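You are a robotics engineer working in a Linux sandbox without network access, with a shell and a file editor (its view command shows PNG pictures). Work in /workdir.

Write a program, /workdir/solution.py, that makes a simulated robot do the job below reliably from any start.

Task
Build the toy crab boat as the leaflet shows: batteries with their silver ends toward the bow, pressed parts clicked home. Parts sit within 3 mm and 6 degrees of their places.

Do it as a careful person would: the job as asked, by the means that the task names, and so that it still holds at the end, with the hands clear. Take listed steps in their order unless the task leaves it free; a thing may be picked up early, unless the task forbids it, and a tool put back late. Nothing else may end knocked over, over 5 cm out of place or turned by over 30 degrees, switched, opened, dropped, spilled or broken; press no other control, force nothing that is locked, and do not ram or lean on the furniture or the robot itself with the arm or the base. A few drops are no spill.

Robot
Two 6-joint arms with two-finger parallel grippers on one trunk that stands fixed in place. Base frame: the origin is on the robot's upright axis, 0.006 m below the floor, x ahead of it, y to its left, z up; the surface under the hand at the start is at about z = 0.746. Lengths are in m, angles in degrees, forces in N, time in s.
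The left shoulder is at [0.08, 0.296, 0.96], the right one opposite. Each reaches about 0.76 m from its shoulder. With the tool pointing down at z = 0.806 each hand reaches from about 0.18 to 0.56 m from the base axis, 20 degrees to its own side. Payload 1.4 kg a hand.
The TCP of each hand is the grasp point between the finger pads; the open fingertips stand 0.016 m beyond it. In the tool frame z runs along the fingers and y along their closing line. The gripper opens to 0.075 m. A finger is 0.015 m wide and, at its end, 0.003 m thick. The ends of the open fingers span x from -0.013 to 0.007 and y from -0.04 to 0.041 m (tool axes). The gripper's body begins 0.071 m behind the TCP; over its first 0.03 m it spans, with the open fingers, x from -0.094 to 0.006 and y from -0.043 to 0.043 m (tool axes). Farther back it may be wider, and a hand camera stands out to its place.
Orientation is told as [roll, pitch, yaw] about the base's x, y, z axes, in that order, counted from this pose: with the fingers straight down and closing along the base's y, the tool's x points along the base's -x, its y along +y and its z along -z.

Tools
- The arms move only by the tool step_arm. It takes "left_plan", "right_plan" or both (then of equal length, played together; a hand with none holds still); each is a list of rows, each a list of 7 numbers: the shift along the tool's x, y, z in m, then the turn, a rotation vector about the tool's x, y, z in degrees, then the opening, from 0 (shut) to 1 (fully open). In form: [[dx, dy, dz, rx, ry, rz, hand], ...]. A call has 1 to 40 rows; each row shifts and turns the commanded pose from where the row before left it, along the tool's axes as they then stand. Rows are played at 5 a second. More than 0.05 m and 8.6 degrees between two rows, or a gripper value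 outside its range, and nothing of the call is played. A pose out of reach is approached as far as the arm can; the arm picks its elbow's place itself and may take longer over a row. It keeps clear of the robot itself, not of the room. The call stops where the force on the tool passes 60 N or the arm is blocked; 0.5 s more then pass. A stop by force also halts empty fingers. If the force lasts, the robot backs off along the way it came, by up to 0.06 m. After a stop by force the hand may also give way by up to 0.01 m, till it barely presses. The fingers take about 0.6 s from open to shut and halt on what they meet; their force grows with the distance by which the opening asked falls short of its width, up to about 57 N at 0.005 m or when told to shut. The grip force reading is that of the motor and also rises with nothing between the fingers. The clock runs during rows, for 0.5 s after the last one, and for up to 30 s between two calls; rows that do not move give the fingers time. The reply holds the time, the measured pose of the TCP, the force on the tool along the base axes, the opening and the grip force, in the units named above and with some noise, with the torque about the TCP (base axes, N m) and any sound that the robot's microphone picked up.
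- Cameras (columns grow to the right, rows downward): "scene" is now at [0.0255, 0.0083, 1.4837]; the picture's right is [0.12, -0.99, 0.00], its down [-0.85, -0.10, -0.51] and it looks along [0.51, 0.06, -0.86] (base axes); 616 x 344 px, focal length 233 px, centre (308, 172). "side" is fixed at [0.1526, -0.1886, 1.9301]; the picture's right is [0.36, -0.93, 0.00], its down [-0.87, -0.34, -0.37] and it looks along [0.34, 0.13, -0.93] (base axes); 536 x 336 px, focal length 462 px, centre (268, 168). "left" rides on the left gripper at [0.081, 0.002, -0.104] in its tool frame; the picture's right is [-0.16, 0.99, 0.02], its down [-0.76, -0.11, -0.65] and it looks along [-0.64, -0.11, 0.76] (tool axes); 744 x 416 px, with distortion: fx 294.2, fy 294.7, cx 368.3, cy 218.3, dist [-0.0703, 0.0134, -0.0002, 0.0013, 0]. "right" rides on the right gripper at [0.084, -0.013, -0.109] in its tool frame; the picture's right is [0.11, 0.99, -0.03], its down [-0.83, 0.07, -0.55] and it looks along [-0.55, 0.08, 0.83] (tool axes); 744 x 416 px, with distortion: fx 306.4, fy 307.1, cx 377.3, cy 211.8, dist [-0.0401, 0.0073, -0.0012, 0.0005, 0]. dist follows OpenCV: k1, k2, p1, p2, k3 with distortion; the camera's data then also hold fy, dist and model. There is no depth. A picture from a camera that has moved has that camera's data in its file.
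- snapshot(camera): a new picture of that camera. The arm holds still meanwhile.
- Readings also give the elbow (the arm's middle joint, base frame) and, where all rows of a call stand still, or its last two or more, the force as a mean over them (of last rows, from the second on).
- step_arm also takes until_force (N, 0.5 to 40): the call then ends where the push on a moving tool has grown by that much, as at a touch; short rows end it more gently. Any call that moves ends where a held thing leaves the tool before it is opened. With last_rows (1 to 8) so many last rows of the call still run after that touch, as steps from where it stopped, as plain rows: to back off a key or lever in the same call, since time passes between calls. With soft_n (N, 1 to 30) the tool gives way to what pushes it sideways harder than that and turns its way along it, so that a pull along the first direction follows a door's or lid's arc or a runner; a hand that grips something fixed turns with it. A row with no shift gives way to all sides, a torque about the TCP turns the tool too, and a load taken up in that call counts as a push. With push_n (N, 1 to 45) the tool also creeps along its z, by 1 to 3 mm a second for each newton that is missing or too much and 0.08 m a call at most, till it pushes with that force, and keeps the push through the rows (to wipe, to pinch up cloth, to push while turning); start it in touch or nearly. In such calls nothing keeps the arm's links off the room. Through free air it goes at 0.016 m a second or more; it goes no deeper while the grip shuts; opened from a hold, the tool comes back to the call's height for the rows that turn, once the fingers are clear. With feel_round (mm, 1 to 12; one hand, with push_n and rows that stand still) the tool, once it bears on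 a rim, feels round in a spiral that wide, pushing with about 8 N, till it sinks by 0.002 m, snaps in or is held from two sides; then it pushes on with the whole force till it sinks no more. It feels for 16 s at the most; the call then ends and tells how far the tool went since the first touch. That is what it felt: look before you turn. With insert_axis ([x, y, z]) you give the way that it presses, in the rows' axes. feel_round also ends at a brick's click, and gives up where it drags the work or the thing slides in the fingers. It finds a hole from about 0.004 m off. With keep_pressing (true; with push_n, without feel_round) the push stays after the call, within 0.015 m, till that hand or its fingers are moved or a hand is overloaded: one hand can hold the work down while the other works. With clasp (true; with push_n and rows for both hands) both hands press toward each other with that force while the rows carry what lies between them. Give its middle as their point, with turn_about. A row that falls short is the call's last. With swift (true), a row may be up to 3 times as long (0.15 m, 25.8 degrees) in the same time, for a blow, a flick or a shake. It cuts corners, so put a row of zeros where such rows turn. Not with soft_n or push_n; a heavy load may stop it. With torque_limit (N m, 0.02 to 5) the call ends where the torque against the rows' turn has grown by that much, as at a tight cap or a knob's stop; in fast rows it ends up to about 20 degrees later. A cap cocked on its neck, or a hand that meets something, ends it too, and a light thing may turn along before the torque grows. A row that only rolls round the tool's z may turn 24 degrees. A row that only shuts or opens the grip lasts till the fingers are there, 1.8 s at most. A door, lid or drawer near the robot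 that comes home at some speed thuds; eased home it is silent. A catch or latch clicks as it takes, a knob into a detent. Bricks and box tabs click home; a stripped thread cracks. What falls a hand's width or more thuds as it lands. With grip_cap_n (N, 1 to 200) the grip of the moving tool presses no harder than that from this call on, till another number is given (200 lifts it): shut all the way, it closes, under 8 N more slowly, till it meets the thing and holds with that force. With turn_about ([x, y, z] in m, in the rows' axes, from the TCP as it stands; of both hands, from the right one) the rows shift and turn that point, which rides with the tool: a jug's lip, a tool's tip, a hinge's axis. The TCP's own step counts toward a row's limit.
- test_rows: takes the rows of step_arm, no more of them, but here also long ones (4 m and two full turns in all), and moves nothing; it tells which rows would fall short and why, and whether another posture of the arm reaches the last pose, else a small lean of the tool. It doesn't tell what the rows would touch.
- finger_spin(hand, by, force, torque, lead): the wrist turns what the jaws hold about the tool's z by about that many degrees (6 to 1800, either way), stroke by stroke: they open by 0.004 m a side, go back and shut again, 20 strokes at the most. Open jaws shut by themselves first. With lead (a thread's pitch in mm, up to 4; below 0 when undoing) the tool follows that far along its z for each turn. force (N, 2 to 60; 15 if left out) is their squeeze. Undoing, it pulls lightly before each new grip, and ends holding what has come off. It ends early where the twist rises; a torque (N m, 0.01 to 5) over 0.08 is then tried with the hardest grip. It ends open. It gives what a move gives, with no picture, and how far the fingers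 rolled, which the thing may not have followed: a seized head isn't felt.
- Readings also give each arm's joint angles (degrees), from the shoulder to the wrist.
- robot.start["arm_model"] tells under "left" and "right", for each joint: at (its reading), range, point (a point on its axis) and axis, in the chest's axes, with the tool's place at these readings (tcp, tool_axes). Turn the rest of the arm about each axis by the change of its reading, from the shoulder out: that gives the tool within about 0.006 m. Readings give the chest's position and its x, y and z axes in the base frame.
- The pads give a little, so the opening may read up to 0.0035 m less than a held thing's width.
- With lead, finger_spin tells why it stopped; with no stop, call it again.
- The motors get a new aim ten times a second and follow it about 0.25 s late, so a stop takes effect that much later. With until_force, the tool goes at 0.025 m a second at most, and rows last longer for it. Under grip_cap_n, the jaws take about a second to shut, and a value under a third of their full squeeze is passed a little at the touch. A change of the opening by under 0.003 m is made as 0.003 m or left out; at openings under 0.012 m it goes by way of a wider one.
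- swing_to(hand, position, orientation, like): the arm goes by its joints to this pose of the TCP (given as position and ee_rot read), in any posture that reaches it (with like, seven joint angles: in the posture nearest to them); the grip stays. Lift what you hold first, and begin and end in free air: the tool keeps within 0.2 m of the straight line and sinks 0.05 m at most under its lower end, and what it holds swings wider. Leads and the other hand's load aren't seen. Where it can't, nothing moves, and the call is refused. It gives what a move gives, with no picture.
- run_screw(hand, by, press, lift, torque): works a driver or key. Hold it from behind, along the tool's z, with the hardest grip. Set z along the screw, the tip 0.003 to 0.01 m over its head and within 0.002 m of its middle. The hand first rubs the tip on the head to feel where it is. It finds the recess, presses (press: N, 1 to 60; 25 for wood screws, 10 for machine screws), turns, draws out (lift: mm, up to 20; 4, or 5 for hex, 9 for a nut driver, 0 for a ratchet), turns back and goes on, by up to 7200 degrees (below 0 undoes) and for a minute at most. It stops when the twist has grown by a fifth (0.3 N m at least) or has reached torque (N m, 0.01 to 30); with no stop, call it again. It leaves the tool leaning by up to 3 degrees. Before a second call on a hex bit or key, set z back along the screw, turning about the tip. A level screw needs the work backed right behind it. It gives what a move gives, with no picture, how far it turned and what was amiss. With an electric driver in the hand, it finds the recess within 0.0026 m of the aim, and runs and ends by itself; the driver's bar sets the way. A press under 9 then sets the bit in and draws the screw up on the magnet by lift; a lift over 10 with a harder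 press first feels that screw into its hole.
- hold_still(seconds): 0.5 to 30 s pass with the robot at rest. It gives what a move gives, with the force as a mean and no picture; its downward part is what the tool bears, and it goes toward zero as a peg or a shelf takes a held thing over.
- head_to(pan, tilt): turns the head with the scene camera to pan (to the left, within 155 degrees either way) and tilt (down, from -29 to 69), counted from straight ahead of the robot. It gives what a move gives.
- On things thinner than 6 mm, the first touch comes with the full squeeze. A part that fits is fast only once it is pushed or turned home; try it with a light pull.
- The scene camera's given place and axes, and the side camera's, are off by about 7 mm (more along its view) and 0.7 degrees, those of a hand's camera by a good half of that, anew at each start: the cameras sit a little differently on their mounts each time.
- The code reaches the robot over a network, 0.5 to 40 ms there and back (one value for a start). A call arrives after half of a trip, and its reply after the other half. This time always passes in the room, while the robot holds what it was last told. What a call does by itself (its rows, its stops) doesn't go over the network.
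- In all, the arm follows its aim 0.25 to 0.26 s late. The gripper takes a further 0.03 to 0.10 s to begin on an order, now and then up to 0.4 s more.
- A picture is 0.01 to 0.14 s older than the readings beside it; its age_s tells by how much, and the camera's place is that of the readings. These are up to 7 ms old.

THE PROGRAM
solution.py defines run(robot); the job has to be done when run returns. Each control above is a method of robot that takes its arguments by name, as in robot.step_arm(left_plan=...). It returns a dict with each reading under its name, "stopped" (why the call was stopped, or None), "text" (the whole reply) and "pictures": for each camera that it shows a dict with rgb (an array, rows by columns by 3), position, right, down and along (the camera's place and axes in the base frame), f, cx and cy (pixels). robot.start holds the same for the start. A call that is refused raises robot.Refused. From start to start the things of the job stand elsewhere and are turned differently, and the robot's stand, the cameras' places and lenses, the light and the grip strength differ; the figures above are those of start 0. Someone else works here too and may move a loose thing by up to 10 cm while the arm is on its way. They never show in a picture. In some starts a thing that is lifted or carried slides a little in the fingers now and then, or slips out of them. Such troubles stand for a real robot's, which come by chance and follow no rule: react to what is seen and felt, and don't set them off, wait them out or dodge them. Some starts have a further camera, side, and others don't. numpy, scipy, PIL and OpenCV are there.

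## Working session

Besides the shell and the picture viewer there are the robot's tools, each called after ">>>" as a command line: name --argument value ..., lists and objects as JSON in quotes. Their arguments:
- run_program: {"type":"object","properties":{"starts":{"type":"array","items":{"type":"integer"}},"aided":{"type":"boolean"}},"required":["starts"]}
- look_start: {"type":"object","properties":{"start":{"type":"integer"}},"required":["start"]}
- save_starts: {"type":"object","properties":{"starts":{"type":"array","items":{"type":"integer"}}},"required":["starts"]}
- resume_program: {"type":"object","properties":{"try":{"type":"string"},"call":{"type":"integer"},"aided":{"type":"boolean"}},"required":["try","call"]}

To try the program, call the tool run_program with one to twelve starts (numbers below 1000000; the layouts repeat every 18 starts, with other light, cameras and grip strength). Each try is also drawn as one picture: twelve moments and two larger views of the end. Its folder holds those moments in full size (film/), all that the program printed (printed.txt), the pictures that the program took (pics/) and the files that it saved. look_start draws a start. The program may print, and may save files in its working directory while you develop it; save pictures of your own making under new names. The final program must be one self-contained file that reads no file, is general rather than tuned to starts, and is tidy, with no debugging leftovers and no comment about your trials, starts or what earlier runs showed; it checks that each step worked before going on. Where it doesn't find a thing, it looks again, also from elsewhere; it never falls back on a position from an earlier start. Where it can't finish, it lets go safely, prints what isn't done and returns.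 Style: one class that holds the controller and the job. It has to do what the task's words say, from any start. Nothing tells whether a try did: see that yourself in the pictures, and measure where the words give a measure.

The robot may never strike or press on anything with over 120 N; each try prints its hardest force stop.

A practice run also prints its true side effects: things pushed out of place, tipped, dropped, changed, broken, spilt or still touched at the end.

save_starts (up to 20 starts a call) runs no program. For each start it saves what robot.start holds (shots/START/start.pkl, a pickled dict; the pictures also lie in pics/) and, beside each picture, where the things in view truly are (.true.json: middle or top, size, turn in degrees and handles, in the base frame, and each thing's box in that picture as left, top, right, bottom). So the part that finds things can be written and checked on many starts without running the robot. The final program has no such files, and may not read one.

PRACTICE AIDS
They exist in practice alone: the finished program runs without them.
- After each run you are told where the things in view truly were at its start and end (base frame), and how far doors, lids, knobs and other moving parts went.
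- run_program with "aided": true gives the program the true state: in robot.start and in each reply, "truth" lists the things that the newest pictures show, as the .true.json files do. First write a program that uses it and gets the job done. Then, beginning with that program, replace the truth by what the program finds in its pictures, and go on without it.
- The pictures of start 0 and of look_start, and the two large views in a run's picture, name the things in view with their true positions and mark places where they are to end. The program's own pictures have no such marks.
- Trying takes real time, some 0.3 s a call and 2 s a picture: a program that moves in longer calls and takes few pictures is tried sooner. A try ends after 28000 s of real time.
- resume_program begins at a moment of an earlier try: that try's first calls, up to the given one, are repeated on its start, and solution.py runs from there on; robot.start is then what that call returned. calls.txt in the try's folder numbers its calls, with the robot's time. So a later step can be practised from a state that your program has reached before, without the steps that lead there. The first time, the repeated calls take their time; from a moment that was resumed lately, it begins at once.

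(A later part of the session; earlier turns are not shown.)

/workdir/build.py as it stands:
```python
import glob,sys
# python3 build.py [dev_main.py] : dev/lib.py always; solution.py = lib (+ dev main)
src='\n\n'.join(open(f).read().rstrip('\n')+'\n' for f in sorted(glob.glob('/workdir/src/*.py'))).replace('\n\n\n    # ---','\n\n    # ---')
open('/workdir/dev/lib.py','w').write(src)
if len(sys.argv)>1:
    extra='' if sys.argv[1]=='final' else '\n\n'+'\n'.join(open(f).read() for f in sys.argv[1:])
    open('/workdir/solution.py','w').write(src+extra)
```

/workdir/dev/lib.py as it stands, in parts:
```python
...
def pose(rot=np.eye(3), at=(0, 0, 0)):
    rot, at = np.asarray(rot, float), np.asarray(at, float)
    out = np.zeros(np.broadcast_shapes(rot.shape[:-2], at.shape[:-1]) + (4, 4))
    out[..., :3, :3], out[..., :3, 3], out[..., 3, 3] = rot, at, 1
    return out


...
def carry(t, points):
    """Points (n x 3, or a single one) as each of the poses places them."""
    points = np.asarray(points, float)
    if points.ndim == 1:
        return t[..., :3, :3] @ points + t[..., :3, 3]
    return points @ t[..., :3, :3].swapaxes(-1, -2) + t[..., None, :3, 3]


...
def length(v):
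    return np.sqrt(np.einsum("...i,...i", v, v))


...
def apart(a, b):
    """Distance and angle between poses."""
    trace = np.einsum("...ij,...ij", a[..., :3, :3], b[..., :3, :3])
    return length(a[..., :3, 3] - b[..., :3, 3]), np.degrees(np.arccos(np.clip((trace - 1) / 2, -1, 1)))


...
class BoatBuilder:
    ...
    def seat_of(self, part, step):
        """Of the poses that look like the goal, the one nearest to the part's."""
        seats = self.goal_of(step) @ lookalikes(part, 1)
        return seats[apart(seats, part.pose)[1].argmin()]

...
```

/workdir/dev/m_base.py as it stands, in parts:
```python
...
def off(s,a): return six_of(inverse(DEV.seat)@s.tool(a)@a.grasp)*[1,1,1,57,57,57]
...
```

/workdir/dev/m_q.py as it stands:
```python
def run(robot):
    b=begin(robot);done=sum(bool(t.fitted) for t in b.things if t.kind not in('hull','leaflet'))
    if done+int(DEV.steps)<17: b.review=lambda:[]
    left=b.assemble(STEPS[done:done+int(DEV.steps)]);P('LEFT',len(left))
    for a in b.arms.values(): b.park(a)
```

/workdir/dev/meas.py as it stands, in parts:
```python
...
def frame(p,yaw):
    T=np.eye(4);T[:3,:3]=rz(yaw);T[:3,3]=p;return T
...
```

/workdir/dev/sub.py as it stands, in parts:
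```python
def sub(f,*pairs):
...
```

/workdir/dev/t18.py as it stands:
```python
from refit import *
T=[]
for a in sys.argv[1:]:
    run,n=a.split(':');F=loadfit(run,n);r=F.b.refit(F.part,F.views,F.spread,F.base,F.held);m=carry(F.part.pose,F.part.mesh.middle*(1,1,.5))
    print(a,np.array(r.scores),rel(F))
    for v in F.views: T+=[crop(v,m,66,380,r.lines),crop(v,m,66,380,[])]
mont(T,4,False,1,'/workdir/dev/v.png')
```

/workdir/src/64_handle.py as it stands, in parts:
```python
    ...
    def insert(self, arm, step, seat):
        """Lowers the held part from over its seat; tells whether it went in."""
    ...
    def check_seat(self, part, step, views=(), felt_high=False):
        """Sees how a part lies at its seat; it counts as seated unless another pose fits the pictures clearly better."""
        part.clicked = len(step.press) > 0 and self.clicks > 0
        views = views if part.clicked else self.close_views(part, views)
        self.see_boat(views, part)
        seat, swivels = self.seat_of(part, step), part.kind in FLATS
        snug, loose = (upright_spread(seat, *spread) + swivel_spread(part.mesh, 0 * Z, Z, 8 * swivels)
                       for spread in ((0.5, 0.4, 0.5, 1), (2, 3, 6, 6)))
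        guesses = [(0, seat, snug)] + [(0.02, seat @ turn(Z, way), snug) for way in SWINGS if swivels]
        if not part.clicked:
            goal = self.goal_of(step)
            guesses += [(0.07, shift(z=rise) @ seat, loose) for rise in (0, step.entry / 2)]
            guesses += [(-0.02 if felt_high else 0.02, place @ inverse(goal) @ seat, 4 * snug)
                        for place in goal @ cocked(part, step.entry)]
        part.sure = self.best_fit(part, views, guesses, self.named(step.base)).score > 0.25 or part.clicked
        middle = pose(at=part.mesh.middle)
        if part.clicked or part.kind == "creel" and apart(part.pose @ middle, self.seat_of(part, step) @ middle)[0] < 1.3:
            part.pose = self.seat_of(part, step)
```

```bash
cd /workdir && python3 - <<'EOF'
import sys;sys.path.insert(0,'dev')
from sub import sub
sub('src/64_handle.py','''        middle = pose(at=part.mesh.middle)
        if part.clicked or part.kind == "creel" and apart(part.pose @ middle, self.seat_of(part, step) @ middle)[0] < 1.3:
            part.pose = self.seat_of(part, step)
''','''        off = carry(part.pose, part.mesh.middle) - carry(self.seat_of(part, step), part.mesh.middle)
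        # A creel's round back doesn't show how it leans, but it lies this low only with its whole base in the frame.
        if part.clicked or part.kind == "creel" and length(off) < 2.5 and off[2] < 1.6:
            part.pose = self.seat_of(part, step)
''')
EOF
python3 build.py dev/m_base.py dev/m_q.py; cd dev; python3 t18.py 043_start49:815 043_start49:906 043_start49:969 043_start49:1084; cat ../src/50_plan.py
```

```text
043_start49:815 [0.51 0.56] [ 1.14  2.82  9.22 -0.12 -0.57  0.35]
043_start49:906 [0.38 0.58] [ 0.31  0.37  6.69  0.25 -5.42  0.35]
043_start49:969 [0.57 0.6 ] [0.67 0.5  9.28 0.52 0.49 1.27]
043_start49:1084 [0.54 0.57] [ 0.43  2.17 10.9   0.21 -0.75 -0.08]
# ---------------------------------------------------------------- keeping clear

def finger_balls():
    balls, z = [], 14.5
    while z > FINGER[0, 0]:
        aft, fore, inner, outer = (np.interp(z, FINGER[:, 0], column) for column in FINGER.T[1:])
        radius = max((outer - inner) / 2, 1.4)
        spacing = 1.2 * radius + 2.2
        balls += [(x, inner + radius, z, radius)
                  for x in np.linspace(aft + radius - 1, fore - radius + 0.5, int((fore - aft) / spacing) + 1)]
        z -= spacing
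    return np.array(balls)


# Balls are rows of x, y, z and radius.
FINGER_BALLS = finger_balls()
PALM_BALLS = np.array([(x, y, -78, 19) for x in (-77, -55, -33, -11) for y in (-26, 0, 26)]
                      + [(-44, 0, z, 36) for z in (-110, -140, -170)] + [(x, 0, -120, 15) for x in range(10, 91, 20)])
LINK_BALLS = {2: np.array([(x, 0, 60, 44) for x in (50, 100, 150, 200)] + [(0, 0, 0, 50), (240, 0, 60, 50)]),
              3: np.array([(0, 0, -40, 40), (35, 0, -74, 36), (70, 0, -64, 42), (-25, 0, -74, 32)])}
TRUNK_MESH = mesh_of([block("robot", -40, 0, 320, 800, 700, 900), block("robot", -17, 0, 364, 860, 700, 870),
                      block("robot", -20, 0, 180, 180, 900, 1550),
                      *[rod("robot", 60, 900, 1020, shift(65, y)) for y in (-300, 300)]])


def obstacles_of(bodies):
    """Search trees of points on the bodies' surfaces, a fine and a coarse one."""
    fine, coarse = [], []
    for body in bodies:
        mesh, plain = body.mesh, body.mesh.paints.max() <= PAINT["robot"]
        if not hasattr(mesh, "dots"):
            mesh.dots = [surface_points(mesh, int(mesh.areas.sum() / (150 if plain else area)) + 9)[0] for area in (2.5, 30)]
        fine.append(carry(body.pose, mesh.dots[0]))
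        coarse.append(carry(body.pose, mesh.dots[1]))
    return [cKDTree(np.vstack(points), balanced_tree=False) for points in (fine, coarse)]


def hand_balls(arm, opening, rough=False):
    """The hand, in the tool's frame."""
    finger = FINGER_BALLS + (0, opening / 2, 0, 0)
    if rough:
        finger = np.vstack([finger[finger[:, 3] < 5][::4] + (0, 0, 0, 1), finger[finger[:, 3] >= 5]])
    finger = np.vstack([finger, [(x, opening / 2 + 16, -66, 10) for x in (-84, -57, -31, -4)]])
    return np.vstack([finger, finger * (1, -1, 1, 1), PALM_BALLS, np.r_[carry(arm.mount, (0, 0, -14)), 16]])


def table_room(poses, balls):
    """For each pose, the height of the lowest ball over the table, which the fingertips may touch."""
    return (poses[:, 2, :3] @ balls[:, :3].T + poses[:, 2, 3:] - balls[:, 3] + 2 * (balls[:, 3] < 2)).min(1)


def ball_room(obstacles, poses, balls, enough, table=True):
    """For each pose, the least distance of the balls from the table and the obstacles, up to enough."""
    centres, radii = carry(poses, balls[:, :3]), balls[:, 3]
    room = np.minimum(table_room(poses, balls) if table else np.full(len(poses), np.inf), enough)
    for low, high in ((25, 60), (5, 25), (0, 5)):
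        sized, free = (radii > low) & (radii <= high), room > 0
        if sized.any() and free.any():
            far = obstacles[low > 0].query(centres[free][:, sized], distance_upper_bound=radii[sized].max() + enough)[0]
            room[free] = np.minimum(room[free], (far - radii[sized]).min(-1))
    return room


def link_room(arm, obstacles, tools, enough):
    """For each tool pose, the least distance of the forearm and the wrist from the obstacles, up to enough."""
    frames = arm_frames(arm.root, solve_arm(arm.root, tools))
    return np.min([ball_room(obstacles, frames[:, link], balls, enough) for link, balls in LINK_BALLS.items()], 0)


def arm_room(arm, obstacles, postures, opening, enough):
    """For each posture, the least distance of an arm and of what it holds from the obstacles, up to enough."""
    frames, balls = arm_frames(arm.root, postures), hand_balls(arm, opening, True)
    if arm.held:
        count = int(np.clip(arm.held.mesh.areas.sum() / 60, 50, 600))
        balls = np.vstack([balls, np.c_[carry(arm.grasp, surface_points(arm.held.mesh, count)[0]), np.full(count, 2)]])
    return np.min([ball_room(obstacles, frames[:, link], some, enough)
                   for link, some in {6: balls, **LINK_BALLS}.items()], 0)


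def find_way(arm, obstacles, start, goal, opening, rng):
    """Postures from start to goal between which the arm can go straight by its joints, or None."""
    ends = np.array([start, goal])
    at_ends, tips = arm_room(arm, obstacles, ends, opening, 30), tool_pose(arm.root, ends)[:, :3, 3]

    def free(one, two, wanted):
        postures = in_steps([one, two], 14, 4)
        gone = length(tool_pose(arm.root, postures)[:, None, :3, 3] - tips)
        needed = np.minimum((0.7 * at_ends - 1 + 0.2 * gone).min(1), wanted)
        return all((arm_room(arm, obstacles, postures[first::4], opening, 30) >= needed[first::4]).all()
                   for first in (2, 0, 1, 3) if first < len(postures))

    for attempt in range(300):
        wanted = max(28 - attempt / 8, 12)
        lifts = np.outer(rng.uniform(0, min(4 * attempt, 45), 2), (0, -1, 0, 0, 0, 0))
        over = ends + lifts + rng.normal(size=(2, 6)) * np.clip(attempt / 4 - 4, 0, 22)
        if attempt % 3 == 2:
            over[:, 3:] = over[rng.integers(2), 3:]
        if (joint_room(over - arm.faults[0]) >= min(0, joint_room(ends - arm.faults[0]).min())).all():
            if free(*over, wanted) and free(start, over[0], wanted) and free(over[1], goal, wanted):
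                return np.array([start, *over, goal]) if attempt else ends
    return None


def camera_room(root, tools, joints):
    """How far the hand's camera is from its own upper arm, and from the column under that."""
    eye = carry(inverse(root) @ tools, (92, 0, -128))
    upper = turn(Z, joints[..., 0]) @ shift(*LINKS[1]) @ turn(Y, joints[..., 1])
    away, along = eye - upper[..., :3, 3], upper[..., :3, 2]
    return np.minimum(length(away - np.clip(dot(away, along), 0, 264)[..., None] * along),
                      length(np.maximum(eye, (-np.inf, -np.inf, 0)))) - 70


def posture_cost(arm, tools):
    """How awkward tool poses are for an arm; infinite where they are out of its reach."""
    joints = solve_arm(arm.root, tools) - arm.faults[0]
    room = np.min([joint_room(joints), 72 - abs(joints[..., 4]), 220 - joints[..., 2] - joints[..., 3],
                   camera_room(arm.root, tools, joints)], 0)
    return np.where(room > 1, 24 / (abs(room) + 3) + (joints[..., 4] / 45) ** 4 + reach_doubt(joints), np.inf)


# ---------------------------------------------------------------- grips

def all_round(centre, width, cost=0, ways=range(0, 180, 15)):
    return [(centre, turn(Z, way)[:3, 0], width, cost) for way in ways]


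# Where a part can be held: the point between the pads, the closing line, the width, and a cost.
# A part that swivels on its peg is turned by one of its flats.
FLATS = {"mast": [((0, y, 97.4), X, 3.6, 0) for y in (-19, 19)],
         "rudder": [((-20, 0, 27), Y, 3.6, 0), ((-27, 0, 18), Y, 3.6, 1)]}
HOLDS = {
    "ballast": [((0, 0, 12), Y, 23.6, 0), ((0, 0, 12), X, 53.6, 0), ((0, 0, 7.6), Z, 15.3, 1)],
    "motor": [((0, 0, 12), Y, 23.6, 0), ((0, 0, 14), Y, 23.6, 1.5), ((1.1, 0, 17), X, 29.7, 5), ((0, 0, 9), Z, 18, 1)],
    "battery": [((0, 0, 0), Y, 13.6, 0), ((0, 0, 0), X, 48.4, 3)],
    "rudder": FLATS["rudder"] + all_round((0, 0, 34), 13.4, 5, range(45, 136, 15))
              + [((-14.5, y, 19), turn(Z, -8 * np.sign(y))[:3, 0], 42.4, 4 * abs(y)) for y in (-2.4, -1.7, 1.7, 2.4)]
              + [((1, 0, 30.2), Z, 23.7, 2)],
    "deck": [((46.1, 0, 13), X, 49.4, 1), ((32, 0, 13), Y, 43.2, 3), ((-13.1, 0, 16), Y, 46.6, 0)],
    "creel": [((0, 0, 18), Y, 38.4, 0), ((0, 0, 11.5), X, 30, 4)],
    "drum": [((0, 0, 0), X, 17.4, 0), ((0, 0, 0), Y, 52, 3)],
    "hatch": all_round((0, 0, 15), 11.6) + [((0, 0, 7), X, 34.1, 3), ((0, 0, 7), Y, 40, 3)],
    "mast": all_round((0, 0, 10), 15.8, 0) + all_round((0, 0, 32), 7.1, 1) + all_round((0, 0, 65), 6.5, 2),
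    "ring": [((0, 0, 5.8), X, 35, 0)],
    "wheelhouse": [((0, 0, 33), Y, 50.2, 0), ((0, 0, 33), X, 56.2, 0.5), ((0, 0, 21), Z, 41.8, 2),
                   *[((0, y, 35), Y, 3.3, 3) for y in (-23.4, 23.4)], *[((x, 0, 35), X, 3.3, 3) for x in (-26.4, 26.4)]],
    "roof": all_round((-16.1, 0, 17.5), 11.4, 0.5) + [((0, 0, 8), Y, 55.5, 0)],
    "red light": [((0, 0, 10), X, 12.6, 0), ((0, 0, 13), X, 12.6, 1)],
    "green light": [((0, 0, 10), X, 12.6, 0), ((0, 0, 13), X, 12.6, 1)],
    "stack": [((0, 0, 25), X, 21.4, 0)],
}
PAD_X = -2
PAD = shift(PAD_X, 0, 10)
FINGERTIP = np.array([PAD_X, 0, 15.5])
BACK_OFF = 55
LIFT = 40


def grasp_spread(mesh, grasp):
    """The covariance of a held part's pose: it may have slid along the pads, or turned between them."""
    into = np.kron(np.eye(2), grasp[:3, :3].T)
    return (into @ np.diag([2, 0.5, 2, *np.radians([1.2, 1, 1.2])]) ** 2 @ into.T + swivel_spread(mesh, 0 * Z, Z, 3)
            + swivel_spread(mesh, (inverse(grasp) @ PAD)[:3, 3], grasp[1, :3], 4))


def grips_of(part, scale, arm, holds=HOLDS):
    """The tool poses, in a part's own frame, in which the hand can hold it."""
    body = obstacles_of([Record(mesh=part.mesh, pose=shift(z=1000))])
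    depths, leans = np.array([12, 10, 7, 2]), np.r_[0:360:5, 42.5:360:90, 47.5:360:90]
    hands = pairs(pairs(turn(Y, leans), twofold(Z)), shift(-PAD_X, 0, -depths))
    rows = []
    for centre, line, width, cost in holds[part.kind]:
        down = X if line[2] else -Z
        tools = pose(np.stack([np.cross(line, down), line, down], 1), scale * np.array(centre)) @ hands
        fits = np.all([ball_room(body, shift(z=1000) @ tools, hand_balls(arm, scale * width + gap), 2) > least
                       for gap, least in ((3, 0.3), (12, 1))], 0)
        for gap in (12, 24):
            balls = hand_balls(arm, scale * width + gap)
            fits[fits] = ball_room(body, shift(z=1000) @ tools[fits], balls[balls[:, 2] < -15], 6) > 5
        rows += [(tool, scale * width, cost + (depth / 8) ** 2, scale * np.array(centre))
                 for tool, depth in zip(tools[fits], np.resize(depths, len(tools))[fits])]
    return Record(**dict(zip(("tools", "widths", "costs", "centres"), map(np.array, zip(*rows)))))


def grip_options(arm, grips, places, rise, wanted=True):
    """The grips that an arm reaches on a part in any of the places, and can lift it by rise with."""
    upward = places[:, 2, :3] @ grips.tools[:, :3, :3]
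    grip, place = np.nonzero((upward[..., 2] < 0.1) & (abs(upward[..., 1]) < 0.62) & np.reshape(wanted, (-1, 1)))
    tools = places[place] @ grips.tools[grip]
    tilt, low_eye = angle(tools[:, :3, 2], -Z), np.maximum(0.35 - tools[:, 2, :3] @ unit(arm.mount[:3, 3]), 0)
    cost = posture_cost(arm, tools) + (tilt / 40) ** 2 + (tilt / 55) ** 6 + 12 * tools[:, 2, 1] ** 2 + 12 * low_eye ** 2
    good = np.isfinite(cost)
    ends = np.array([shift(z=rise) @ tools[good], tools[good] @ shift(z=-BACK_OFF)])
    balls = np.vstack([hand_balls(arm, 30)[-len(PALM_BALLS) - 1:] + (0, 0, 0, 2), FINGER_BALLS])
    good[good] = np.isfinite(posture_cost(arm, ends)).all(0) & (table_room(tools[good], balls) > 1.2)
    return Record(grip=grip[good], place=places[place[good]], tool=tools[good], cost=cost[good], rise=rise,
                  opening=np.full(good.sum(), np.nan))


def check_option(arm, grips, options, number, obstacles, gaps):
    """Adds to an option's cost how tight it is for the hand, with the best of the gaps beside the part."""
    tool, width = options.tool[number], grips.widths[options.grip[number]]
    balls = hand_balls(arm, width)
    room = ball_room(obstacles, tool[None], balls, 2)[0]
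    if room > 1.2:
        lifted = shift(z=np.linspace(0, options.rise, 4)) @ tool
        room = min(ball_room(obstacles, lifted, balls, 12).min(), link_room(arm, obstacles, lifted[::3], 12).min())
    best = (np.inf, 0)
    for opening in np.minimum(width + 2 * np.array(gaps), FULL_OPENING) if room > 1.2 else ():
        least = min(room, ball_room(obstacles, tool @ shift(z=[0, -8, -25, -BACK_OFF]), hand_balls(arm, opening), 12).min())
        if least > 1.2:
            best = min(best, (12 / least + 4 * gaps[0] / (opening - width), opening))
    options.cost[number] += best[0]
    options.opening[number] = best[1]


def plan_move(arm, part, start, goals, rise, obstacles, limit=np.inf):
    """The best way for one arm to take a part from start to one of the goals, if it costs less than limit."""
    grips = part.grips
    take = grip_options(arm, grips, start @ lookalikes(part, 10), LIFT)
    leave = grip_options(arm, grips, goals, rise, np.isin(np.arange(len(grips.costs)), take.grip))
    while len(leave.grip):
        least = np.full((2, len(grips.costs)), np.inf)
        hopes = [options.cost + 3 * np.isnan(options.opening) for options in (take, leave)]
        for row, options, hope in zip(least, (take, leave), hopes):
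            np.minimum.at(row, options.grip, hope)
        total = least.sum(0) + grips.costs
        grip = total.argmin()
        if not total[grip] < limit:
            break
        first, second = (np.where(options.grip == grip, hope, np.inf).argmin() for options, hope in zip((take, leave), hopes))
        if np.isnan(leave.opening[second]):
            check_option(arm, grips, leave, second, obstacles, (3.5, 2))
        elif np.isnan(take.opening[first]):
            check_option(arm, grips, take, first, obstacles, (8, 5, 3))
        else:
            twin = inverse(start) @ take.place[first]
            return Record(arm=arm, cost=total[grip], goal=leave.place[second] @ inverse(twin), hold=grips.tools[grip],
                          grip=twin @ grips.tools[grip], centre=carry(twin, grips.centres[grip]), width=grips.widths[grip],
                          opening=take.opening[first])
    return None


def best_move(arms, part, start, goals, rise, obstacles, limit=np.inf):
    best = None
    for arm in arms:
        best = plan_move(arm, part, start, goals, rise, obstacles, best.cost if best else limit) or best
    return best


def link_costs(arms, part, stops, ends, rise, obstacles=None):
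    """For each stop in the open, about what it costs to move a part between there and one of the ends."""
    grips, costs = part.grips, np.full(len(stops), np.inf)
    for arm in arms:
        options, least = grip_options(arm, grips, ends, rise), np.full(len(grips.costs), np.inf)
        order = np.argsort(options.cost + grips.costs[options.grip])
        if not obstacles:
            np.minimum.at(least, options.grip, options.cost + 3)
        for number in np.r_[order[:200], order[200::len(order) // 300 + 1]]:
            if options.cost[number] + 4 < least[options.grip[number]]:
                check_option(arm, grips, options, number, obstacles, (4,))
                least[options.grip[number]] = min(least[options.grip[number]], options.cost[number])
        for number, stop in enumerate(stops if np.isfinite(least).any() else ()):
            there = grip_options(arm, grips, stop @ lookalikes(part, 20), LIFT, np.isfinite(least))
            costs[number] = np.min(there.cost + (least + grips.costs)[there.grip], initial=costs[number])
    return costs


def free_stops(part, rests, top, obstacles, rng, count):
    """Random poses in which a part can be put down on the table, clear of everything."""
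    spots = np.c_[rng.triangular((200, -520), (380, 0), (650, 520), (30000, 2)), np.zeros(30000)]
    stops = pose(at=spots) @ turn(Z, rng.uniform(0, 360, len(spots))) @ rests[rng.integers(len(rests), size=len(spots))]
    points, big = surface_points(part.mesh, 150)[0], part.kind in BIG
    may_roll = part.axis is not None or part.kind == "mast"
    stops = stops[inside(top, spots) > 45 + 1.4 * part.mesh.radius * may_roll]
    for some in (points[::25], points):
        placed = carry(stops, some)
        clear = obstacles[1].query(placed * (1, 1, 0.2), distance_upper_bound=18 if big else 22)[0].min(1)
        stops = stops[np.isinf(clear) & (inside(top, placed).min(1) > (-15 if big else 25))][:8 * count]
    return stops[:count]


def reachable_tools(arm, points, obstacles, rng, count):
    """Up to so many random, free tool poses that an arm reaches with its fingertips at one of the points."""
    draws, kept = 5 * count, np.zeros((0, 4, 4))
    for _ in range(6):
        if len(kept) < 10:
            outward = heading(points[0] - arm.root[:3, 3]) + rng.normal(0, 30, draws)
            turns = turn(Z, outward) @ turn(Y, 180 - 70 * np.sqrt(rng.random(draws))) @ turn(Z, rng.uniform(0, 360, draws))
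        else:
            turns = pose(rng.choice(kept, draws)[:, :3, :3]) @ nudge(rng.normal(size=(draws, 6)) * (0, 0, 0, .06, .06, .2))
        tools = pose(at=rng.choice(points, draws)) @ turns @ pose(at=-FINGERTIP)
        tools = tools[np.isfinite(posture_cost(arm, tools))][:count]
        kept = np.vstack([kept, tools[ball_room(obstacles, tools, hand_balls(arm, 0, True), 1) > 0]])
        if len(kept) >= count:
            break
    return kept[:count]


def pinch(points, facing, half):
    """How the pads would close, from half an opening, on points in the tool's frame that face so far along y.

    Gives a cost, which is 10 if they can't hold them, and the middle and the width of what they hold."""
    x, y, z = points.T
    level = (abs(x - PAD_X) < 5) & (abs(z - 6) < 9)
    between = level & (abs(y) < half)
    if between.sum() < 8 or (level & (abs(abs(y) - half - 2) < 2)).any():
        return 10, 0, 0
    y, facing, on_pad = y[between], facing[between], points[between, ::2]
    touched = y > y.max() - 0.8, y < y.min() + 0.8
    square = min(facing[touched[0]].max(), -facing[touched[1]].min())
    askew = length(on_pad[touched[0]].mean(0) - on_pad[touched[1]].mean(0)) / (np.ptp(y) + 4)
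    return min(20 * (1 - square) + 8 * askew, 10), (y.max() + y.min()) / 2, np.ptp(y)


def check_snatch(move, own, obstacles):
    """Adds to a rough grip's cost how awkward and how tight it is, with the best opening."""
    way, room, move.opening = np.array([*move.tool @ shift(z=[0, -8, -25, -BACK_OFF]), shift(z=LIFT) @ move.tool]), 1.5, 0
    for opening in np.minimum(move.width + np.array([10, 18, 28]), FULL_OPENING):
        balls = hand_balls(move.arm, opening)
        least = ball_room(obstacles, way[:1], balls, 8)[0]
        if least > room:
            least = min(ball_room(obstacles, way, balls, 8).min(), ball_room(own, way[:-1], balls, 8).min())
        if least > room:
            room, move.opening = least, opening
    move.cost += posture_cost(move.arm, way).max() + 14 / room if move.opening else np.inf


def plan_snatch(arm, part, obstacles, rng):
    """A rough grip on a part that lies where no proper one can be had; it will do to carry the part nearer."""
    points, faces = surface_points(part.mesh, int(np.clip(part.mesh.areas.sum() / 3, 800, 3000)))
    normals = part.mesh.normals[faces]
    inner = rng.integers(len(points), size=20000)
    inner = carry(part.pose, points[inner] - rng.uniform(0, 9, (len(inner), 1)) * normals[inner])
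    tools = reachable_tools(arm, inner, obstacles, rng, 15000) @ shift(z=4.5)
    own, good = obstacles_of([part]), []
    for _ in range(4):
        tools = shift(z=np.maximum(2.5 - table_room(tools, hand_balls(arm, 40)), 0)) @ tools
        tools = tools[np.isfinite(posture_cost(arm, np.array([tools, shift(z=LIFT) @ tools]))).all(0)]
        tools = tools[ball_room(obstacles, tools, hand_balls(arm, 20), 2) > 1.5][:1500 if good else None]
        found, enough = [], len(good) + 60
        for tool, half in zip(tools, itertools.cycle((14, 25, 50))):
            into = inverse(tool) @ part.pose
            near, facing = carry(into, points), normals @ into[1, :3]
            cost, middle, width = pinch(near, facing, half)
            if cost < 9 and width < 62:
                missed = np.array([pinch(near + 3 * way - middle * Y, facing, width / 2 + 9) for way in (X, -X, Z, -Z)])
                cost += missed[:, 0].sum() / 2 + np.minimum(abs(missed[:, 2] - width), 8).sum() / 4 + 8 * tool[2, 1] ** 2
                cost += length(carry(into, part.mesh.middle) - (PAD_X, middle, 8)) / 8
                found.append(Record(arm=arm, cost=cost, tool=tool @ shift(y=middle), centre=None, width=width))
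        for move in sorted(found, key=lambda move: move.cost)[:2500]:
            if len(good) < enough:
                check_snatch(move, own, obstacles)
                good += [move] * int(np.isfinite(move.cost))
        good = sorted(good, key=lambda move: move.cost)[:30]
        if not good:
            return None
        tools = rng.choice([move.tool for move in good], 4000) @ PAD
        tools = tools @ nudge(rng.normal(size=(len(tools), 6)) * (2, 1, 2, 0.06, 0.06, 0.12)) @ inverse(PAD)
    good[0].grip = inverse(part.pose) @ good[0].tool
    return good[0]


def best_touch(arm, part, tools, costs, strokes, obstacles):
    """The best of the poses in which the shut fingers can come down on a part and then make a stroke."""
    best, balls = None, hand_balls(arm, 0)
    costs = np.where(ball_room(obstacles, tools, balls, 2) > 1.5, costs, np.inf)
    for number in np.argsort(costs)[:min(np.isfinite(costs).sum(), 5000)]:
        if best and costs[number] + 2 > best.cost:
            break
        stroke = strokes[number]
        way = pose(at=[BACK_OFF * Z, 20 * Z, 0 * Z, stroke / 3, stroke * 2 / 3, stroke, stroke + LIFT * Z]) @ tools[number]
        room = ball_room(obstacles, way, balls, 7).min()
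        cost = costs[number] + 14 / max(room, 1)
        if room > 1.5 and np.isfinite(posture_cost(arm, way)).all() and (not best or cost < best.cost):
            best = Record(arm=arm, cost=cost, grip=inverse(part.pose) @ tools[number], stroke=stroke, opening=0)
    return best


def plan_tamp(arm, part, point, obstacles, rng):
    """A pose in which the shut fingers can press down on a point of a part; they lie across a round one."""
    tools = reachable_tools(arm, carry(part.pose, [point]) + 4 * Z, obstacles, rng, 3000)
    costs = posture_cost(arm, tools) + (angle(tools[:, :3, 2], -Z) / 10) ** 2
    if part.axis is not None:
        costs += 20 * (tools[:, :3, 0] @ part.pose[:3, :3] @ part.axis) ** 2
    return best_touch(arm, part, tools, costs, np.zeros((len(tools), 3)), obstacles)


def rake_strokes(arm, middle, skin, top, obstacles):
    """For all directions, the free stroke that makes a part easiest to take, and what is gained by it."""

    def trouble(points):
        outward = (points - arm.root[:3, 3]) * (1, 1, 0)
        reach, crowd = length(outward), [70 - 100 * obstacles[1].query(points + far * (Z - unit(outward)))[0] / far
                                         for far in (20, 45, 70, 95)]
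        return sum(np.maximum(excess, 0) for excess in (reach - 540, 240 - reach, 60 - inside(top, points), *crowd))

    strokes = turn(Z, np.arange(0, 360, 10))[:, None, :3, 0] * np.arange(0, 71, 5)[:, None]
    upper = skin[skin[:, 2] > skin[:, 2].min() + 5][::100]
    room = obstacles[0].query(upper + strokes[:, :, None], distance_upper_bound=9)[0].min(2)
    gains = (trouble(middle) - trouble(middle + strokes) + length(strokes) / 10) * np.cumprod(room > min(room[0, 0] - 1, 8), 1)
    return strokes[np.arange(len(strokes)), gains.argmax(1)], gains.max(1)


def plan_rake(arm, part, top, obstacles, rng):
    """A stroke of the shut fingers that brings a part to where it is easier to take.

    They hook behind it if they can; otherwise they bear on its top."""
    middle, skin = carry(part.pose, part.mesh.middle), carry(part.pose, surface_points(part.mesh, 20000)[0])
    strokes, gains = rake_strokes(arm, middle, skin, top, obstacles)
    tools = reachable_tools(arm, rng.normal(skin, (8, 8, 4)), obstacles, rng, 15000)
    if gains.max() < 3 or not len(tools):
        return None
    chosen = rng.choice(len(gains), len(tools), p=gains ** 2 / (gains @ gains))
    strokes, gains, ways = strokes[chosen], gains[chosen], unit(strokes[chosen])
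    balls, across, relief = hand_balls(arm, 0), np.cross(Z, ways), np.zeros((300, 300))
    balls = balls[balls[:, 2] > -45]
    bottoms = carry(tools, balls[:, :3]) - np.outer(balls[:, 3], Z)

    def cells(points):
        return tuple(np.moveaxis(np.clip(points - middle + 150, 0, 299).astype(int), -1, 0)[:2])

    def rises(ahead, aside=0):
        """How far each ball has to rise to be clear of the part and the table, with the fingers shifted so far."""
        return relief[cells(bottoms + (ahead * ways + aside * across)[:, None])] - bottoms[..., 2]

    np.maximum.at(relief, cells(skin), skin[:, 2])
    relief = cv2.dilate(relief, np.ones((3, 3)))
    rest, floor = np.maximum(rises(0), rises(3)).max(1), -bottoms[..., 2].min(1)
    beside = np.array([np.maximum(rises(8, aside), rises(16, aside)).max(1) for aside in (-4, 0, 4)])
    grip = 0.3 + 0.7 * np.clip((beside.min(0) - rest) / 5, 0, 1)
    touching = bottoms[np.arange(len(tools)), rises(10).argmax(1)]
    tools = shift(z=rest + 0.5) @ tools
    costs = (posture_cost(arm, tools) / 4 + (dot(touching - middle, across) / 4) ** 2 + 5 * np.ptp(beside, axis=0) * (1 - grip)
             - 3 * np.sqrt(gains) * grip)
    move = best_touch(arm, part, tools, np.where(beside.min(0) > floor + 4, costs, np.inf), strokes, obstacles)
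    if move:
        move.grip = inverse(part.pose) @ shift(z=3) @ part.pose @ move.grip
    return move


def cheapest(moves):
    return min(filter(None, moves), key=lambda move: move.cost, default=None)


def plan_view(arm, points, bodies, obstacles, others, distance, rng):
    """A posture from which an arm's camera sees the points, from another side than the other cameras, or None."""
    count, middle = 20000, points.mean(0)
    toward = unit(rng.normal(size=(count, 3)))
    toward[:, 2] = -abs(toward[:, 2])
    far = distance * rng.triangular(0.8, 0.8, 3.5, count)
    facing = turn(Z, heading(toward)) @ turn(Y, angle(toward, Z)) @ turn(Z, rng.uniform(0, 360, count))
    aside = rng.uniform((-22, -28), (3, 28), (count, 2))
    cameras = pose(at=middle - far[:, None] * toward) @ facing @ turn(X, aside[:, 0]) @ turn(Y, aside[:, 1])
    tools = cameras @ inverse(arm.mount)
    cost = posture_cost(arm, tools) / 4 + 2 * far / distance + (toward[:, 2] + 0.65) ** 2 * 4 + (toward[:, 2] > -0.25) * 5
    for other in others:
        way = unit(middle - other)
        cost += 4 * (toward @ way) ** 4 + 5 * (toward[:, :2] @ way[:2]) ** 2
    reached = np.isfinite(cost)
    for point in rng.choice(points, 12):
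        cost[reached] += (cast(point, -toward[reached], bodies)[0] < far[reached]) / 2
    order = np.argsort(cost)[:min(np.isfinite(cost).sum(), 800)]
    best = Record(cost=np.inf, posture=None)
    for some in np.array_split(order, 20):
        if not len(some) or cost[some[0]] > best.cost:
            break
        postures = solve_arm(arm.root, tools[some])
        free = np.all([arm_room(arm, obstacles, postures - (0, raised, 0, 0, 0, 0), arm.asked, 30) > 24
                       for raised in (0, 10, 22)], 0)
        for number, posture in zip(some[free], postures[free]):
            view = Record(**vars(arm.lens))
            view.pose, view.robot = cameras[number], arm_bodies(arm_frames(arm.root, posture), arm.asked, arm.mount, True)
            share = in_sight(view, points, bodies, 15).mean()
            if share > 0.2 and cost[number] + 4 * (1 - share) < best.cost:
                best = Record(cost=cost[number] + 4 * (1 - share), posture=posture, arm=arm)
    return best


# ---------------------------------------------------------------- the leaflet's steps

def cocked(part, height):
    """The four ways in which a part can lie in its seat with one side still on a rim of this height."""
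    along, across = np.degrees(np.minimum(height / np.ptp(part.mesh.corners, axis=0)[:2], 0.25))
    tilts = np.vstack([turn(Y, [-along, along]), turn(X, [across, -across])])
    return shift([1, -1, 0, 0], [0, 0, 1, -1], height / 2) @ tilts


def new_step(kind, base, at, entry, drop=0, press=()):
    """A part, what it sits on and where, how far over its seat it begins to go in, how far it may sink by itself,
    and where on it to press, if it has to click."""
    return Record(kind=kind, base=base, at=np.array(at), entry=entry, drop=drop, press=np.array(press))


STEPS = [
    new_step("ballast", "hull", (58.0, 0, 25.5), 5, drop=2),
    new_step("motor", "hull", (-123.3, 0, 25.5), 6, press=[(1, 0, 17.4)]),
    new_step("battery", "hull", (-66.2, 0, 36), 11.4, press=[(0, 0, 6.8)]),
    new_step("battery", "hull", (-6.1, 0, 36), 11.4, press=[(0, 0, 6.8)]),
    new_step("rudder", "hull", (-190.5, 0, 22.8), 18.3),
    new_step("deck", "hull", (0, 0, 69.4), 7.6, press=[(4, 0, 4.2), (-136, 0, 4.2), (60, 0, 17.3)]),
    new_step("creel", "deck", (-96.2, 0, 4.2), 5.4, drop=1),
    new_step("creel", "deck", (-136.3, 0, 4.2), 5.4, drop=1),
    new_step("drum", "deck", (-13.1, 0, 19.5), 14),
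    new_step("hatch", "deck", (-54.1, 0, 5.3), 5.7),
    new_step("ring", "deck", (124.2, 0, 4.2), 15, drop=4),
    new_step("mast", "deck", (94.1, 0, 4.2), 12),
    new_step("wheelhouse", "deck", (46.1, 0, 4.2), 13),
    new_step("roof", "wheelhouse", (0, 0, 35.3), 6.5, press=[(2, 0, 10.2), (-16.1, 0, 22.2)]),
    new_step("red light", "roof", (20.1, 18, 10.2), 8.3, press=[(0, 0, 16.5)]),
    new_step("green light", "roof", (20.1, -18, 10.2), 8.3, press=[(0, 0, 16.5)]),
    new_step("stack", "roof", (-16.1, 0, 10.2), 12),
]
```

>>> run_program --starts '[63,56,52]' --aided true

```text
start 63: the program ran to its end; ended at 2947 s after 1456 calls; force stops 0; side effects: none; picture: runs/045_start63/film.png
truly, at the start (base frame, m): ballast bar middle [0.413, 0.297, 0.756], turned 87.0 degrees; toy creel middle [0.351, 0.238, 0.761], turned 150.0 degrees; toy creel middle [0.378, 0.457, 0.761], turned -57.0 degrees; fish hatch middle [0.476, 0.332, 0.758], turned 126.0 degrees; winch drum middle [0.75, 0.405, 0.759], turned -154.0 degrees; wheelhouse middle [0.489, -0.36, 0.769], turned -23.0 degrees; smoke stack middle [0.402, -0.277, 0.766], turned -1.0 degrees; boat mast middle [0.704, 0.185, 0.816], turned 18.0 degrees; life ring middle [0.427, -0.09, 0.753], turned 8.0 degrees; boat rudder middle [0.521, 0.242, 0.753], turned -60.0 degrees; battery middle [0.703, 0.322, 0.755], turned -73.0 degrees; battery middle [0.315, 0.335, 0.755], turned -21.0 degrees; boat motor middle [0.763, 0.16, 0.757], turned -111.0 degrees; boat deck middle [0.342, -0.014, 0.76], turned -94.0 degrees; cabin roof middle [0.624, -0.42, 0.76], turned -37.0 degrees; red side light middle [0.502, -0.432, 0.754], turned -86.0 degrees
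truly, at the end (base frame, m): ballast bar middle [0.522, -0.119, 0.783], turned 88.0 degrees; toy creel middle [0.527, 0.039, 0.837], turned -92.0 degrees; toy creel middle [0.528, 0.081, 0.837], turned 88.0 degrees; fish hatch middle [0.526, -0.004, 0.835], turned 88.0 degrees; winch drum middle [0.524, -0.046, 0.84], turned 88.0 degrees; wheelhouse middle [0.522, -0.107, 0.846], turned -92.0 degrees; smoke stack middle [0.522, -0.09, 0.891], turned 94.0 degrees; boat mast middle [0.521, -0.156, 0.892], turned 90.0 degrees; life ring middle [0.519, -0.186, 0.829], turned -23.0 degrees; boat rudder middle [0.53, 0.151, 0.793], turned -91.0 degrees; battery middle [0.524, -0.053, 0.786], turned -93.0 degrees; battery middle [0.526, 0.009, 0.786], turned -91.0 degrees; boat motor middle [0.528, 0.072, 0.784], turned -92.0 degrees; boat deck middle [0.524, -0.059, 0.832], turned -92.0 degrees; cabin roof middle [0.522, -0.107, 0.873], turned -92.0 degrees; red side light middle [0.54, -0.128, 0.881], turned 41.0 degrees

start 56: the program ran to its end; ended at 2747 s after 1655 calls; force stops 0; side effects: none; picture: runs/045_start56/film.png
truly, at the start (base frame, m): ballast bar middle [0.374, 0.302, 0.754], turned 81.0 degrees; toy creel middle [0.426, -0.222, 0.759], turned 179.0 degrees; toy creel middle [0.238, 0.522, 0.759], turned 175.0 degrees; fish hatch middle [0.251, 0.455, 0.756], turned 2.0 degrees; winch drum middle [0.672, 0.237, 0.757], turned 111.0 degrees; wheelhouse middle [0.698, -0.143, 0.767], turned 168.0 degrees; smoke stack middle [0.545, -0.231, 0.764], turned 75.0 degrees; boat mast middle [0.321, 0.37, 0.815], turned 116.0 degrees; life ring middle [0.434, -0.353, 0.751], turned -46.0 degrees; boat rudder middle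 [0.596, 0.445, 0.767], turned -50.0 degrees; battery middle [0.312, 0.29, 0.753], turned 94.0 degrees; battery middle [0.415, 0.534, 0.753], turned -176.0 degrees; boat motor middle [0.443, 0.304, 0.755], turned -165.0 degrees; boat deck middle [0.37, 0.049, 0.758], turned -73.0 degrees; cabin roof middle [0.356, 0.439, 0.758], turned 177.0 degrees; red side light middle [0.61, -0.259, 0.752], turned -91.0 degrees
truly, at the end (base frame, m): ballast bar middle [0.586, 0.008, 0.781], turned -73.0 degrees; toy creel middle [0.529, 0.202, 0.836], turned -73.0 degrees; toy creel middle [0.54, 0.161, 0.836], turned 107.0 degrees; fish hatch middle [0.552, 0.12, 0.834], turned 107.0 degrees; winch drum middle [0.565, 0.079, 0.839], turned 107.0 degrees; wheelhouse middle [0.582, 0.02, 0.845], turned -73.0 degrees; smoke stack middle [0.578, 0.036, 0.89], turned 87.0 degrees; boat mast middle [0.597, -0.027, 0.892], turned 107.0 degrees; life ring middle [0.605, -0.058, 0.828], turned -14.0 degrees; boat rudder middle [0.508, 0.27, 0.791], turned -73.0 degrees; battery middle [0.549, 0.132, 0.784], turned -75.0 degrees; boat motor middle [0.531, 0.194, 0.782], turned -73.0 degrees; boat deck middle [0.569, 0.066, 0.831], turned -73.0 degrees; cabin roof middle [0.582, 0.02, 0.872], turned -73.0 degrees; parts board middle [0.483, 0.468, 0.772], turned -98.0 degrees

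start 52: the program ran to its end; ended at 3436 s after 1976 calls; force stops 0; side effects: none; picture: runs/045_start52/film.png
truly, at the start (base frame, m): ballast bar middle [0.625, 0.119, 0.74], turned 162.0 degrees; toy creel middle [0.427, -0.417, 0.745], turned 104.0 degrees; toy creel middle [0.313, 0.117, 0.745], turned 131.0 degrees; fish hatch middle [0.393, -0.572, 0.742], turned 136.0 degrees; winch drum middle [0.631, 0.394, 0.743], turned 79.0 degrees; wheelhouse middle [0.676, -0.559, 0.753], turned -117.0 degrees; smoke stack middle [0.361, 0.075, 0.749], turned -173.0 degrees; boat mast middle [0.438, 0.295, 0.8], turned 51.0 degrees; life ring middle [0.616, -0.281, 0.737], turned 140.0 degrees; boat rudder middle [0.234, 0.257, 0.753], turned 112.0 degrees; battery middle [0.368, 0.375, 0.739], turned -167.0 degrees; battery middle [0.378, 0.31, 0.739], turned -74.0 degrees; boat motor middle [0.355, 0.176, 0.741], turned 112.0 degrees; boat deck middle [0.353, -0.143, 0.744], turned -90.0 degrees; cabin roof middle [0.683, 0.312, 0.743], turned -124.0 degrees; red side light middle [0.518, -0.577, 0.738], turned 110.0 degrees
truly, at the end (base frame, m): ballast bar middle [0.516, -0.17, 0.766], turned -86.0 degrees; toy creel middle [0.503, 0.028, 0.821], turned -86.0 degrees; toy creel middle [0.506, -0.012, 0.821], turned 94.0 degrees; fish hatch middle [0.509, -0.055, 0.819], turned -85.0 degrees; winch drum middle [0.512, -0.097, 0.823], turned 93.0 degrees; wheelhouse middle [0.516, -0.157, 0.829], turned -86.0 degrees; smoke stack middle [0.515, -0.141, 0.873], turned 147.0 degrees; boat mast middle [0.518, -0.206, 0.875], turned 92.0 degrees; life ring middle [0.521, -0.236, 0.812], turned 164.0 degrees; boat rudder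 middle [0.499, 0.098, 0.776], turned -87.0 degrees; battery middle [0.508, -0.043, 0.769], turned -86.0 degrees; battery middle [0.512, -0.104, 0.769], turned -86.0 degrees; boat motor middle [0.504, 0.02, 0.767], turned -87.0 degrees; boat deck middle [0.513, -0.11, 0.816], turned -86.0 degrees; cabin roof middle [0.516, -0.157, 0.856], turned -86.0 degrees; red side light middle [0.536, -0.177, 0.864], turned 54.0 degrees
```

```bash
cd /workdir && dev/sm 045_start63 045_start56 045_start52 | cut -c1-200
```

```text
## 045_start63
 70:explored True 1.028 []
70 ballast: <70L c18 w55> x x in m[-0.4 0.1 0.9 0 -0.4 0.1] 
128 motor: locT <136L c5 w7> locT s14 locT 180:RAKE motor left c-18 [-70 0.] [762.3 154.7 -0.1] up[-0 0 1.] s14 locT <199L c5 w44> !(left hand): the held thing left the t 210:LOST nopick s14 locT <219
323 battery: <323L c15 w14> in PF[18] m[-0.5 -0.4 4.6 -0.2 -0.1 0.2] 368:tamp !snap PT[25] m[0 0 0 0 0 0.] 
387 battery: <387L c20 w50> <415L c17 w14> in !snap PT[18] m[0 0 0 0 0 0.] 
463 rudder: <463L c29 w44> <492L c10 w4> 507:boat [5.6 -0.6 0] 507:slid False 28 [14.1 1.1] s14 locT <529L c27 w44> <557L c8 w4> in m[0.7 0.3 -0.5 0.5 -1.4 0.6] 
599 gather: 
599 deck: <599R c10 w48> in !snap PT[18] 673:boat [0 0 0.] m[0 0 0 0 0 0.] 
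673 creel: <673L c11 w39> x x in m[0 0 0 0 0 0.] 
724 creel: <724L c10 w39> in m[0 0 0 0 0 0.] 
759 drum: <759L c12 w40> s14 locT <790R c12 w18> in m[-0.3 0.6 0.5 -0.4 -0.2 0.4] 
826 hatch: <826L c12 w12> in m[-0.2 -0.5 0.5 -1.1 0.3 -1.1] 
870 ring: <870R c14 w36> in m[-0.5 -0.4 -0.2 0 -0.1 0.5] 
907 mast: <907R c11 w7> in m[0.3 -0.3 0.7 0 0.2 6] 971:swivel m[-0.2 0.1 0.6 -0.1 0.2 -0.9] 
991 wheelhouse: <991R c11 w3> in m[-0.1 -0.1 -0.4 -0.1 0.7 0.3] 
1026 roof: <1026R c13 w12> in !snap PT[7] m[0 0 0 0 0 0.] 
1071 red light: <1071R c14 w13> <1098L c23 w13> !snap in m[0 0 0 0 0 0.] 
1127 green light: <1127R c23 w13> 1151:NOWATCH x x x x x x x x x in PF[18] m[-3 1.1 4.2 13 -5.7 -0.2] unsure s14 s50 s140 s14 locT 1277:RAKE green light right c-20 [-12 -33.] [562.9 -145.9 83.2] u s14
1383 stack: <1383R c9 w22> in m[0.1 -0.2 0.7 -0.3 -0.8 -0.2] 
 m[0 -0.4 0.3 -0.1 -1.5 2.7]
1427 rudder: 1427:swivel m[-0.4 0.2 -0 0.6 -0.9 0.9] 
 m[0 -0.1 0.3 -0.3 0.3 1.8]
1454 mast: 
 1454:LEFT 0 end 1454 2937 3366
## 045_start56
 70:explored True 1.040 []
70 ballast: <70L c17 w25> in m[0 -0.1 0.1 -0 0.4 0.5] 
130 motor: <130L c14 w25> in PF[18] m[0.2 -0.1 1.2 0.2 -0.2 0.8] 172:tamp !snap PT[40] m[0 0 0 0 0 0.] 
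190 battery: <190L c13 w14> in !snap PT[7] m[0 0 0 0 0 0.] 
232 battery: <232L c12 w14> <250L c15 w14> in !snap PT[7] m[0 0 0 0 0 0.] 
282 rudder: <282L c10 w4> in m[1.2 0.1 -0.5 -0.2 -1.8 0.6] 
321 gather: <321L c13 w18> 
344 deck: <344L c10 w48> 359:boat [0 0 0.] 364:boat [0 0 0.] x x in !snap PT[7] 446:boat [0 0 0.] m[0 0 0 0 0 0.] 
446 creel: <446L c10 w40> x x x x in m[0 0 0 0 0 0.] 
539 creel: <539R c8 w40> <558L c10 w40> 563:noappr nopick s14 s50 s140 locT <595L c11 w40> in m[0 0 0 0 0 0.] 
624 drum: <624L c11 w18> x in m[-0.5 -0.5 0.2 0.2 0.1 0.3] 
669 hatch: <669L c11 w12> x x x x x x PF[3] in m[0.6 0.4 0.6 0.1 0.1 0.3] 
778 ring: <778R c19 w36> in m[-0.6 -0.2 -0.4 0 -0.2 -0.4] 
821 mast: <821L c9 w7> <842R c12 w7> x x x x in m[-0.2 0.1 0.5 0.1 -0.4 3.6] 932:swivel m[0.2 -0 0.5 0.1 -0.2 0.2] 
961 wheelhouse: <961R c16 w3> <991L c12 w52> x x in m[-0.6 -0.1 -0.1 0.1 0.2 -0.4] 
1040 roof: <1040L c9 w12> <1069L c13 w12> !snap in m[0 0 0 0 0 0.] 
1108 red light: <1108R c17 w13> <1137L c23 w13> x x x x x x x x x x in !snap PT[18] m[0 0 0 0 0 0.] 
1302 green light: <1302R c23 w13> <1336L c23 w13> x x x x x x x x in !snap PT[12] m[0 0 0 0 0 0.] 
1448 stack: <1448R c11 w22> x x x x x x x x x x in m[-0 -0.2 0.9 0.2 0.3 -0] 
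 m[0.2 -0.4 0.2 -0.2 -1.5 0.1]
1645 rudder: 
 m[0.3 -0.2 -0 0.1 0.1 -0.1]
1653 mast: 
 1653:LEFT 0 end 1653 2735 3340
## 045_start52
 70:explored True 1.023 []
70 ballast: <70L c11 w24> 83:slid True 2 [4.8 0.9] <90R c13 w24> in m[-0.2 0.2 -0 -0.4 -0.2 0.1] 
125 motor: <125L c10 w24> <147L c13 w24> in PF[18] m[0.5 -2.6 3.5 -12.5 -0.9 0.1] <192L c18 w30> in !snap PT[3] m[0 0 0 0 0 0.] 
236 battery: <236L c12 w14> <256R c14 w14> in !snap PT[7] m[0 0 0 0 0 0.] 
297 battery: <297L c12 w14> <317R c14 w14> in !snap PT[7] m[0 0 0 0 0 0.] 
356 rudder: <356L c10 w4> PF[3] in m[0.8 -0.1 -0.3 0.1 -1.4 -0.3] 
398 gather: <398R c19 w36> 
427 deck: <427R c9 w48> !(right hand): the held thing left the  440:NO WAY right [32.9 14.6 113.6 33.7 9.1 58.2] [26.8 59.5 43.8 440:LOST s14 locT <446R c10 w51> in !snap PT[26] m[0 0 0 0 0 0.] 
498 creel: <498L c11 w39> PF[3] in m[0 0 0 0 0 0.] 
534 creel: <534R c12 w39> in m[0 0 0 0 0 0.] 
583 drum: <583L c13 w18> 600:slid True 2 [4.2 1.3] PF[3] in m[0.2 0.1 0.3 0.2 -0 -0.3] 
625 hatch: <625R c11 w12> x x in m[-0 0 0.5 0.2 -0.2 1] 
684 ring: <684R c13 w36> in m[0.5 -0.9 -0.2 -0.2 -0.2 -0.5] 
712 mast: <712L c8 w7> <736R c11 w7> 741:noappr nopick s14 s50 s140 locT <767L c27 w7> x x x in m[-0.2 0.1 0.3 -0.1 -0.1 -1] 
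832 wheelhouse: <832R c19 w3> in m[0.2 -0.4 -0.6 -1.3 0.1 -0.4] 
876 roof: <876L c12 w12> 896:LOST nopick s14 locT <905L c17 w12> 923:LOST nopick s14 locT <932L c13 w12> 954:slid True 30 [9.6 3.9] <961R c11 w12> in !snap PT[7] m[0 0 0 0 0 0.] 
1003 red light: <1003R c17 w13> <1024L c23 w13> x x x x x x x x x x x x x x x x x x x x s14 locT <1328L c22 w13> 1351:slid True 24 [0.4 0.6] in PF[18] m[-0 0.4 6 -0.2 -0.3 0] 1377:tamp !snap PT[17] m[
1391 green light: <1391R c13 w13> <1408L c24 w13> 1413:noappr nopick s14 locT <1421L c21 w13> x x x x x x x x x x x x x x x x x x x x s14 locT <1669L c24 w13> x x x x x x x x x x x x x x x x x x !left
1922 stack: <1922R c9 w22> 1939:slid True 3 [4.1 0.8] PF[3] in m[-0.2 0.1 0.9 -0.4 0.3 -0.2] 
 m[0 -0.2 0.4 -0 -1.5 -0.6]
1966 rudder: 
 m[0.3 0.5 0.3 -0.2 -0.2 -1.2]
1974 mast: 
 1974:LEFT 0 end 1974 3425 4992
```

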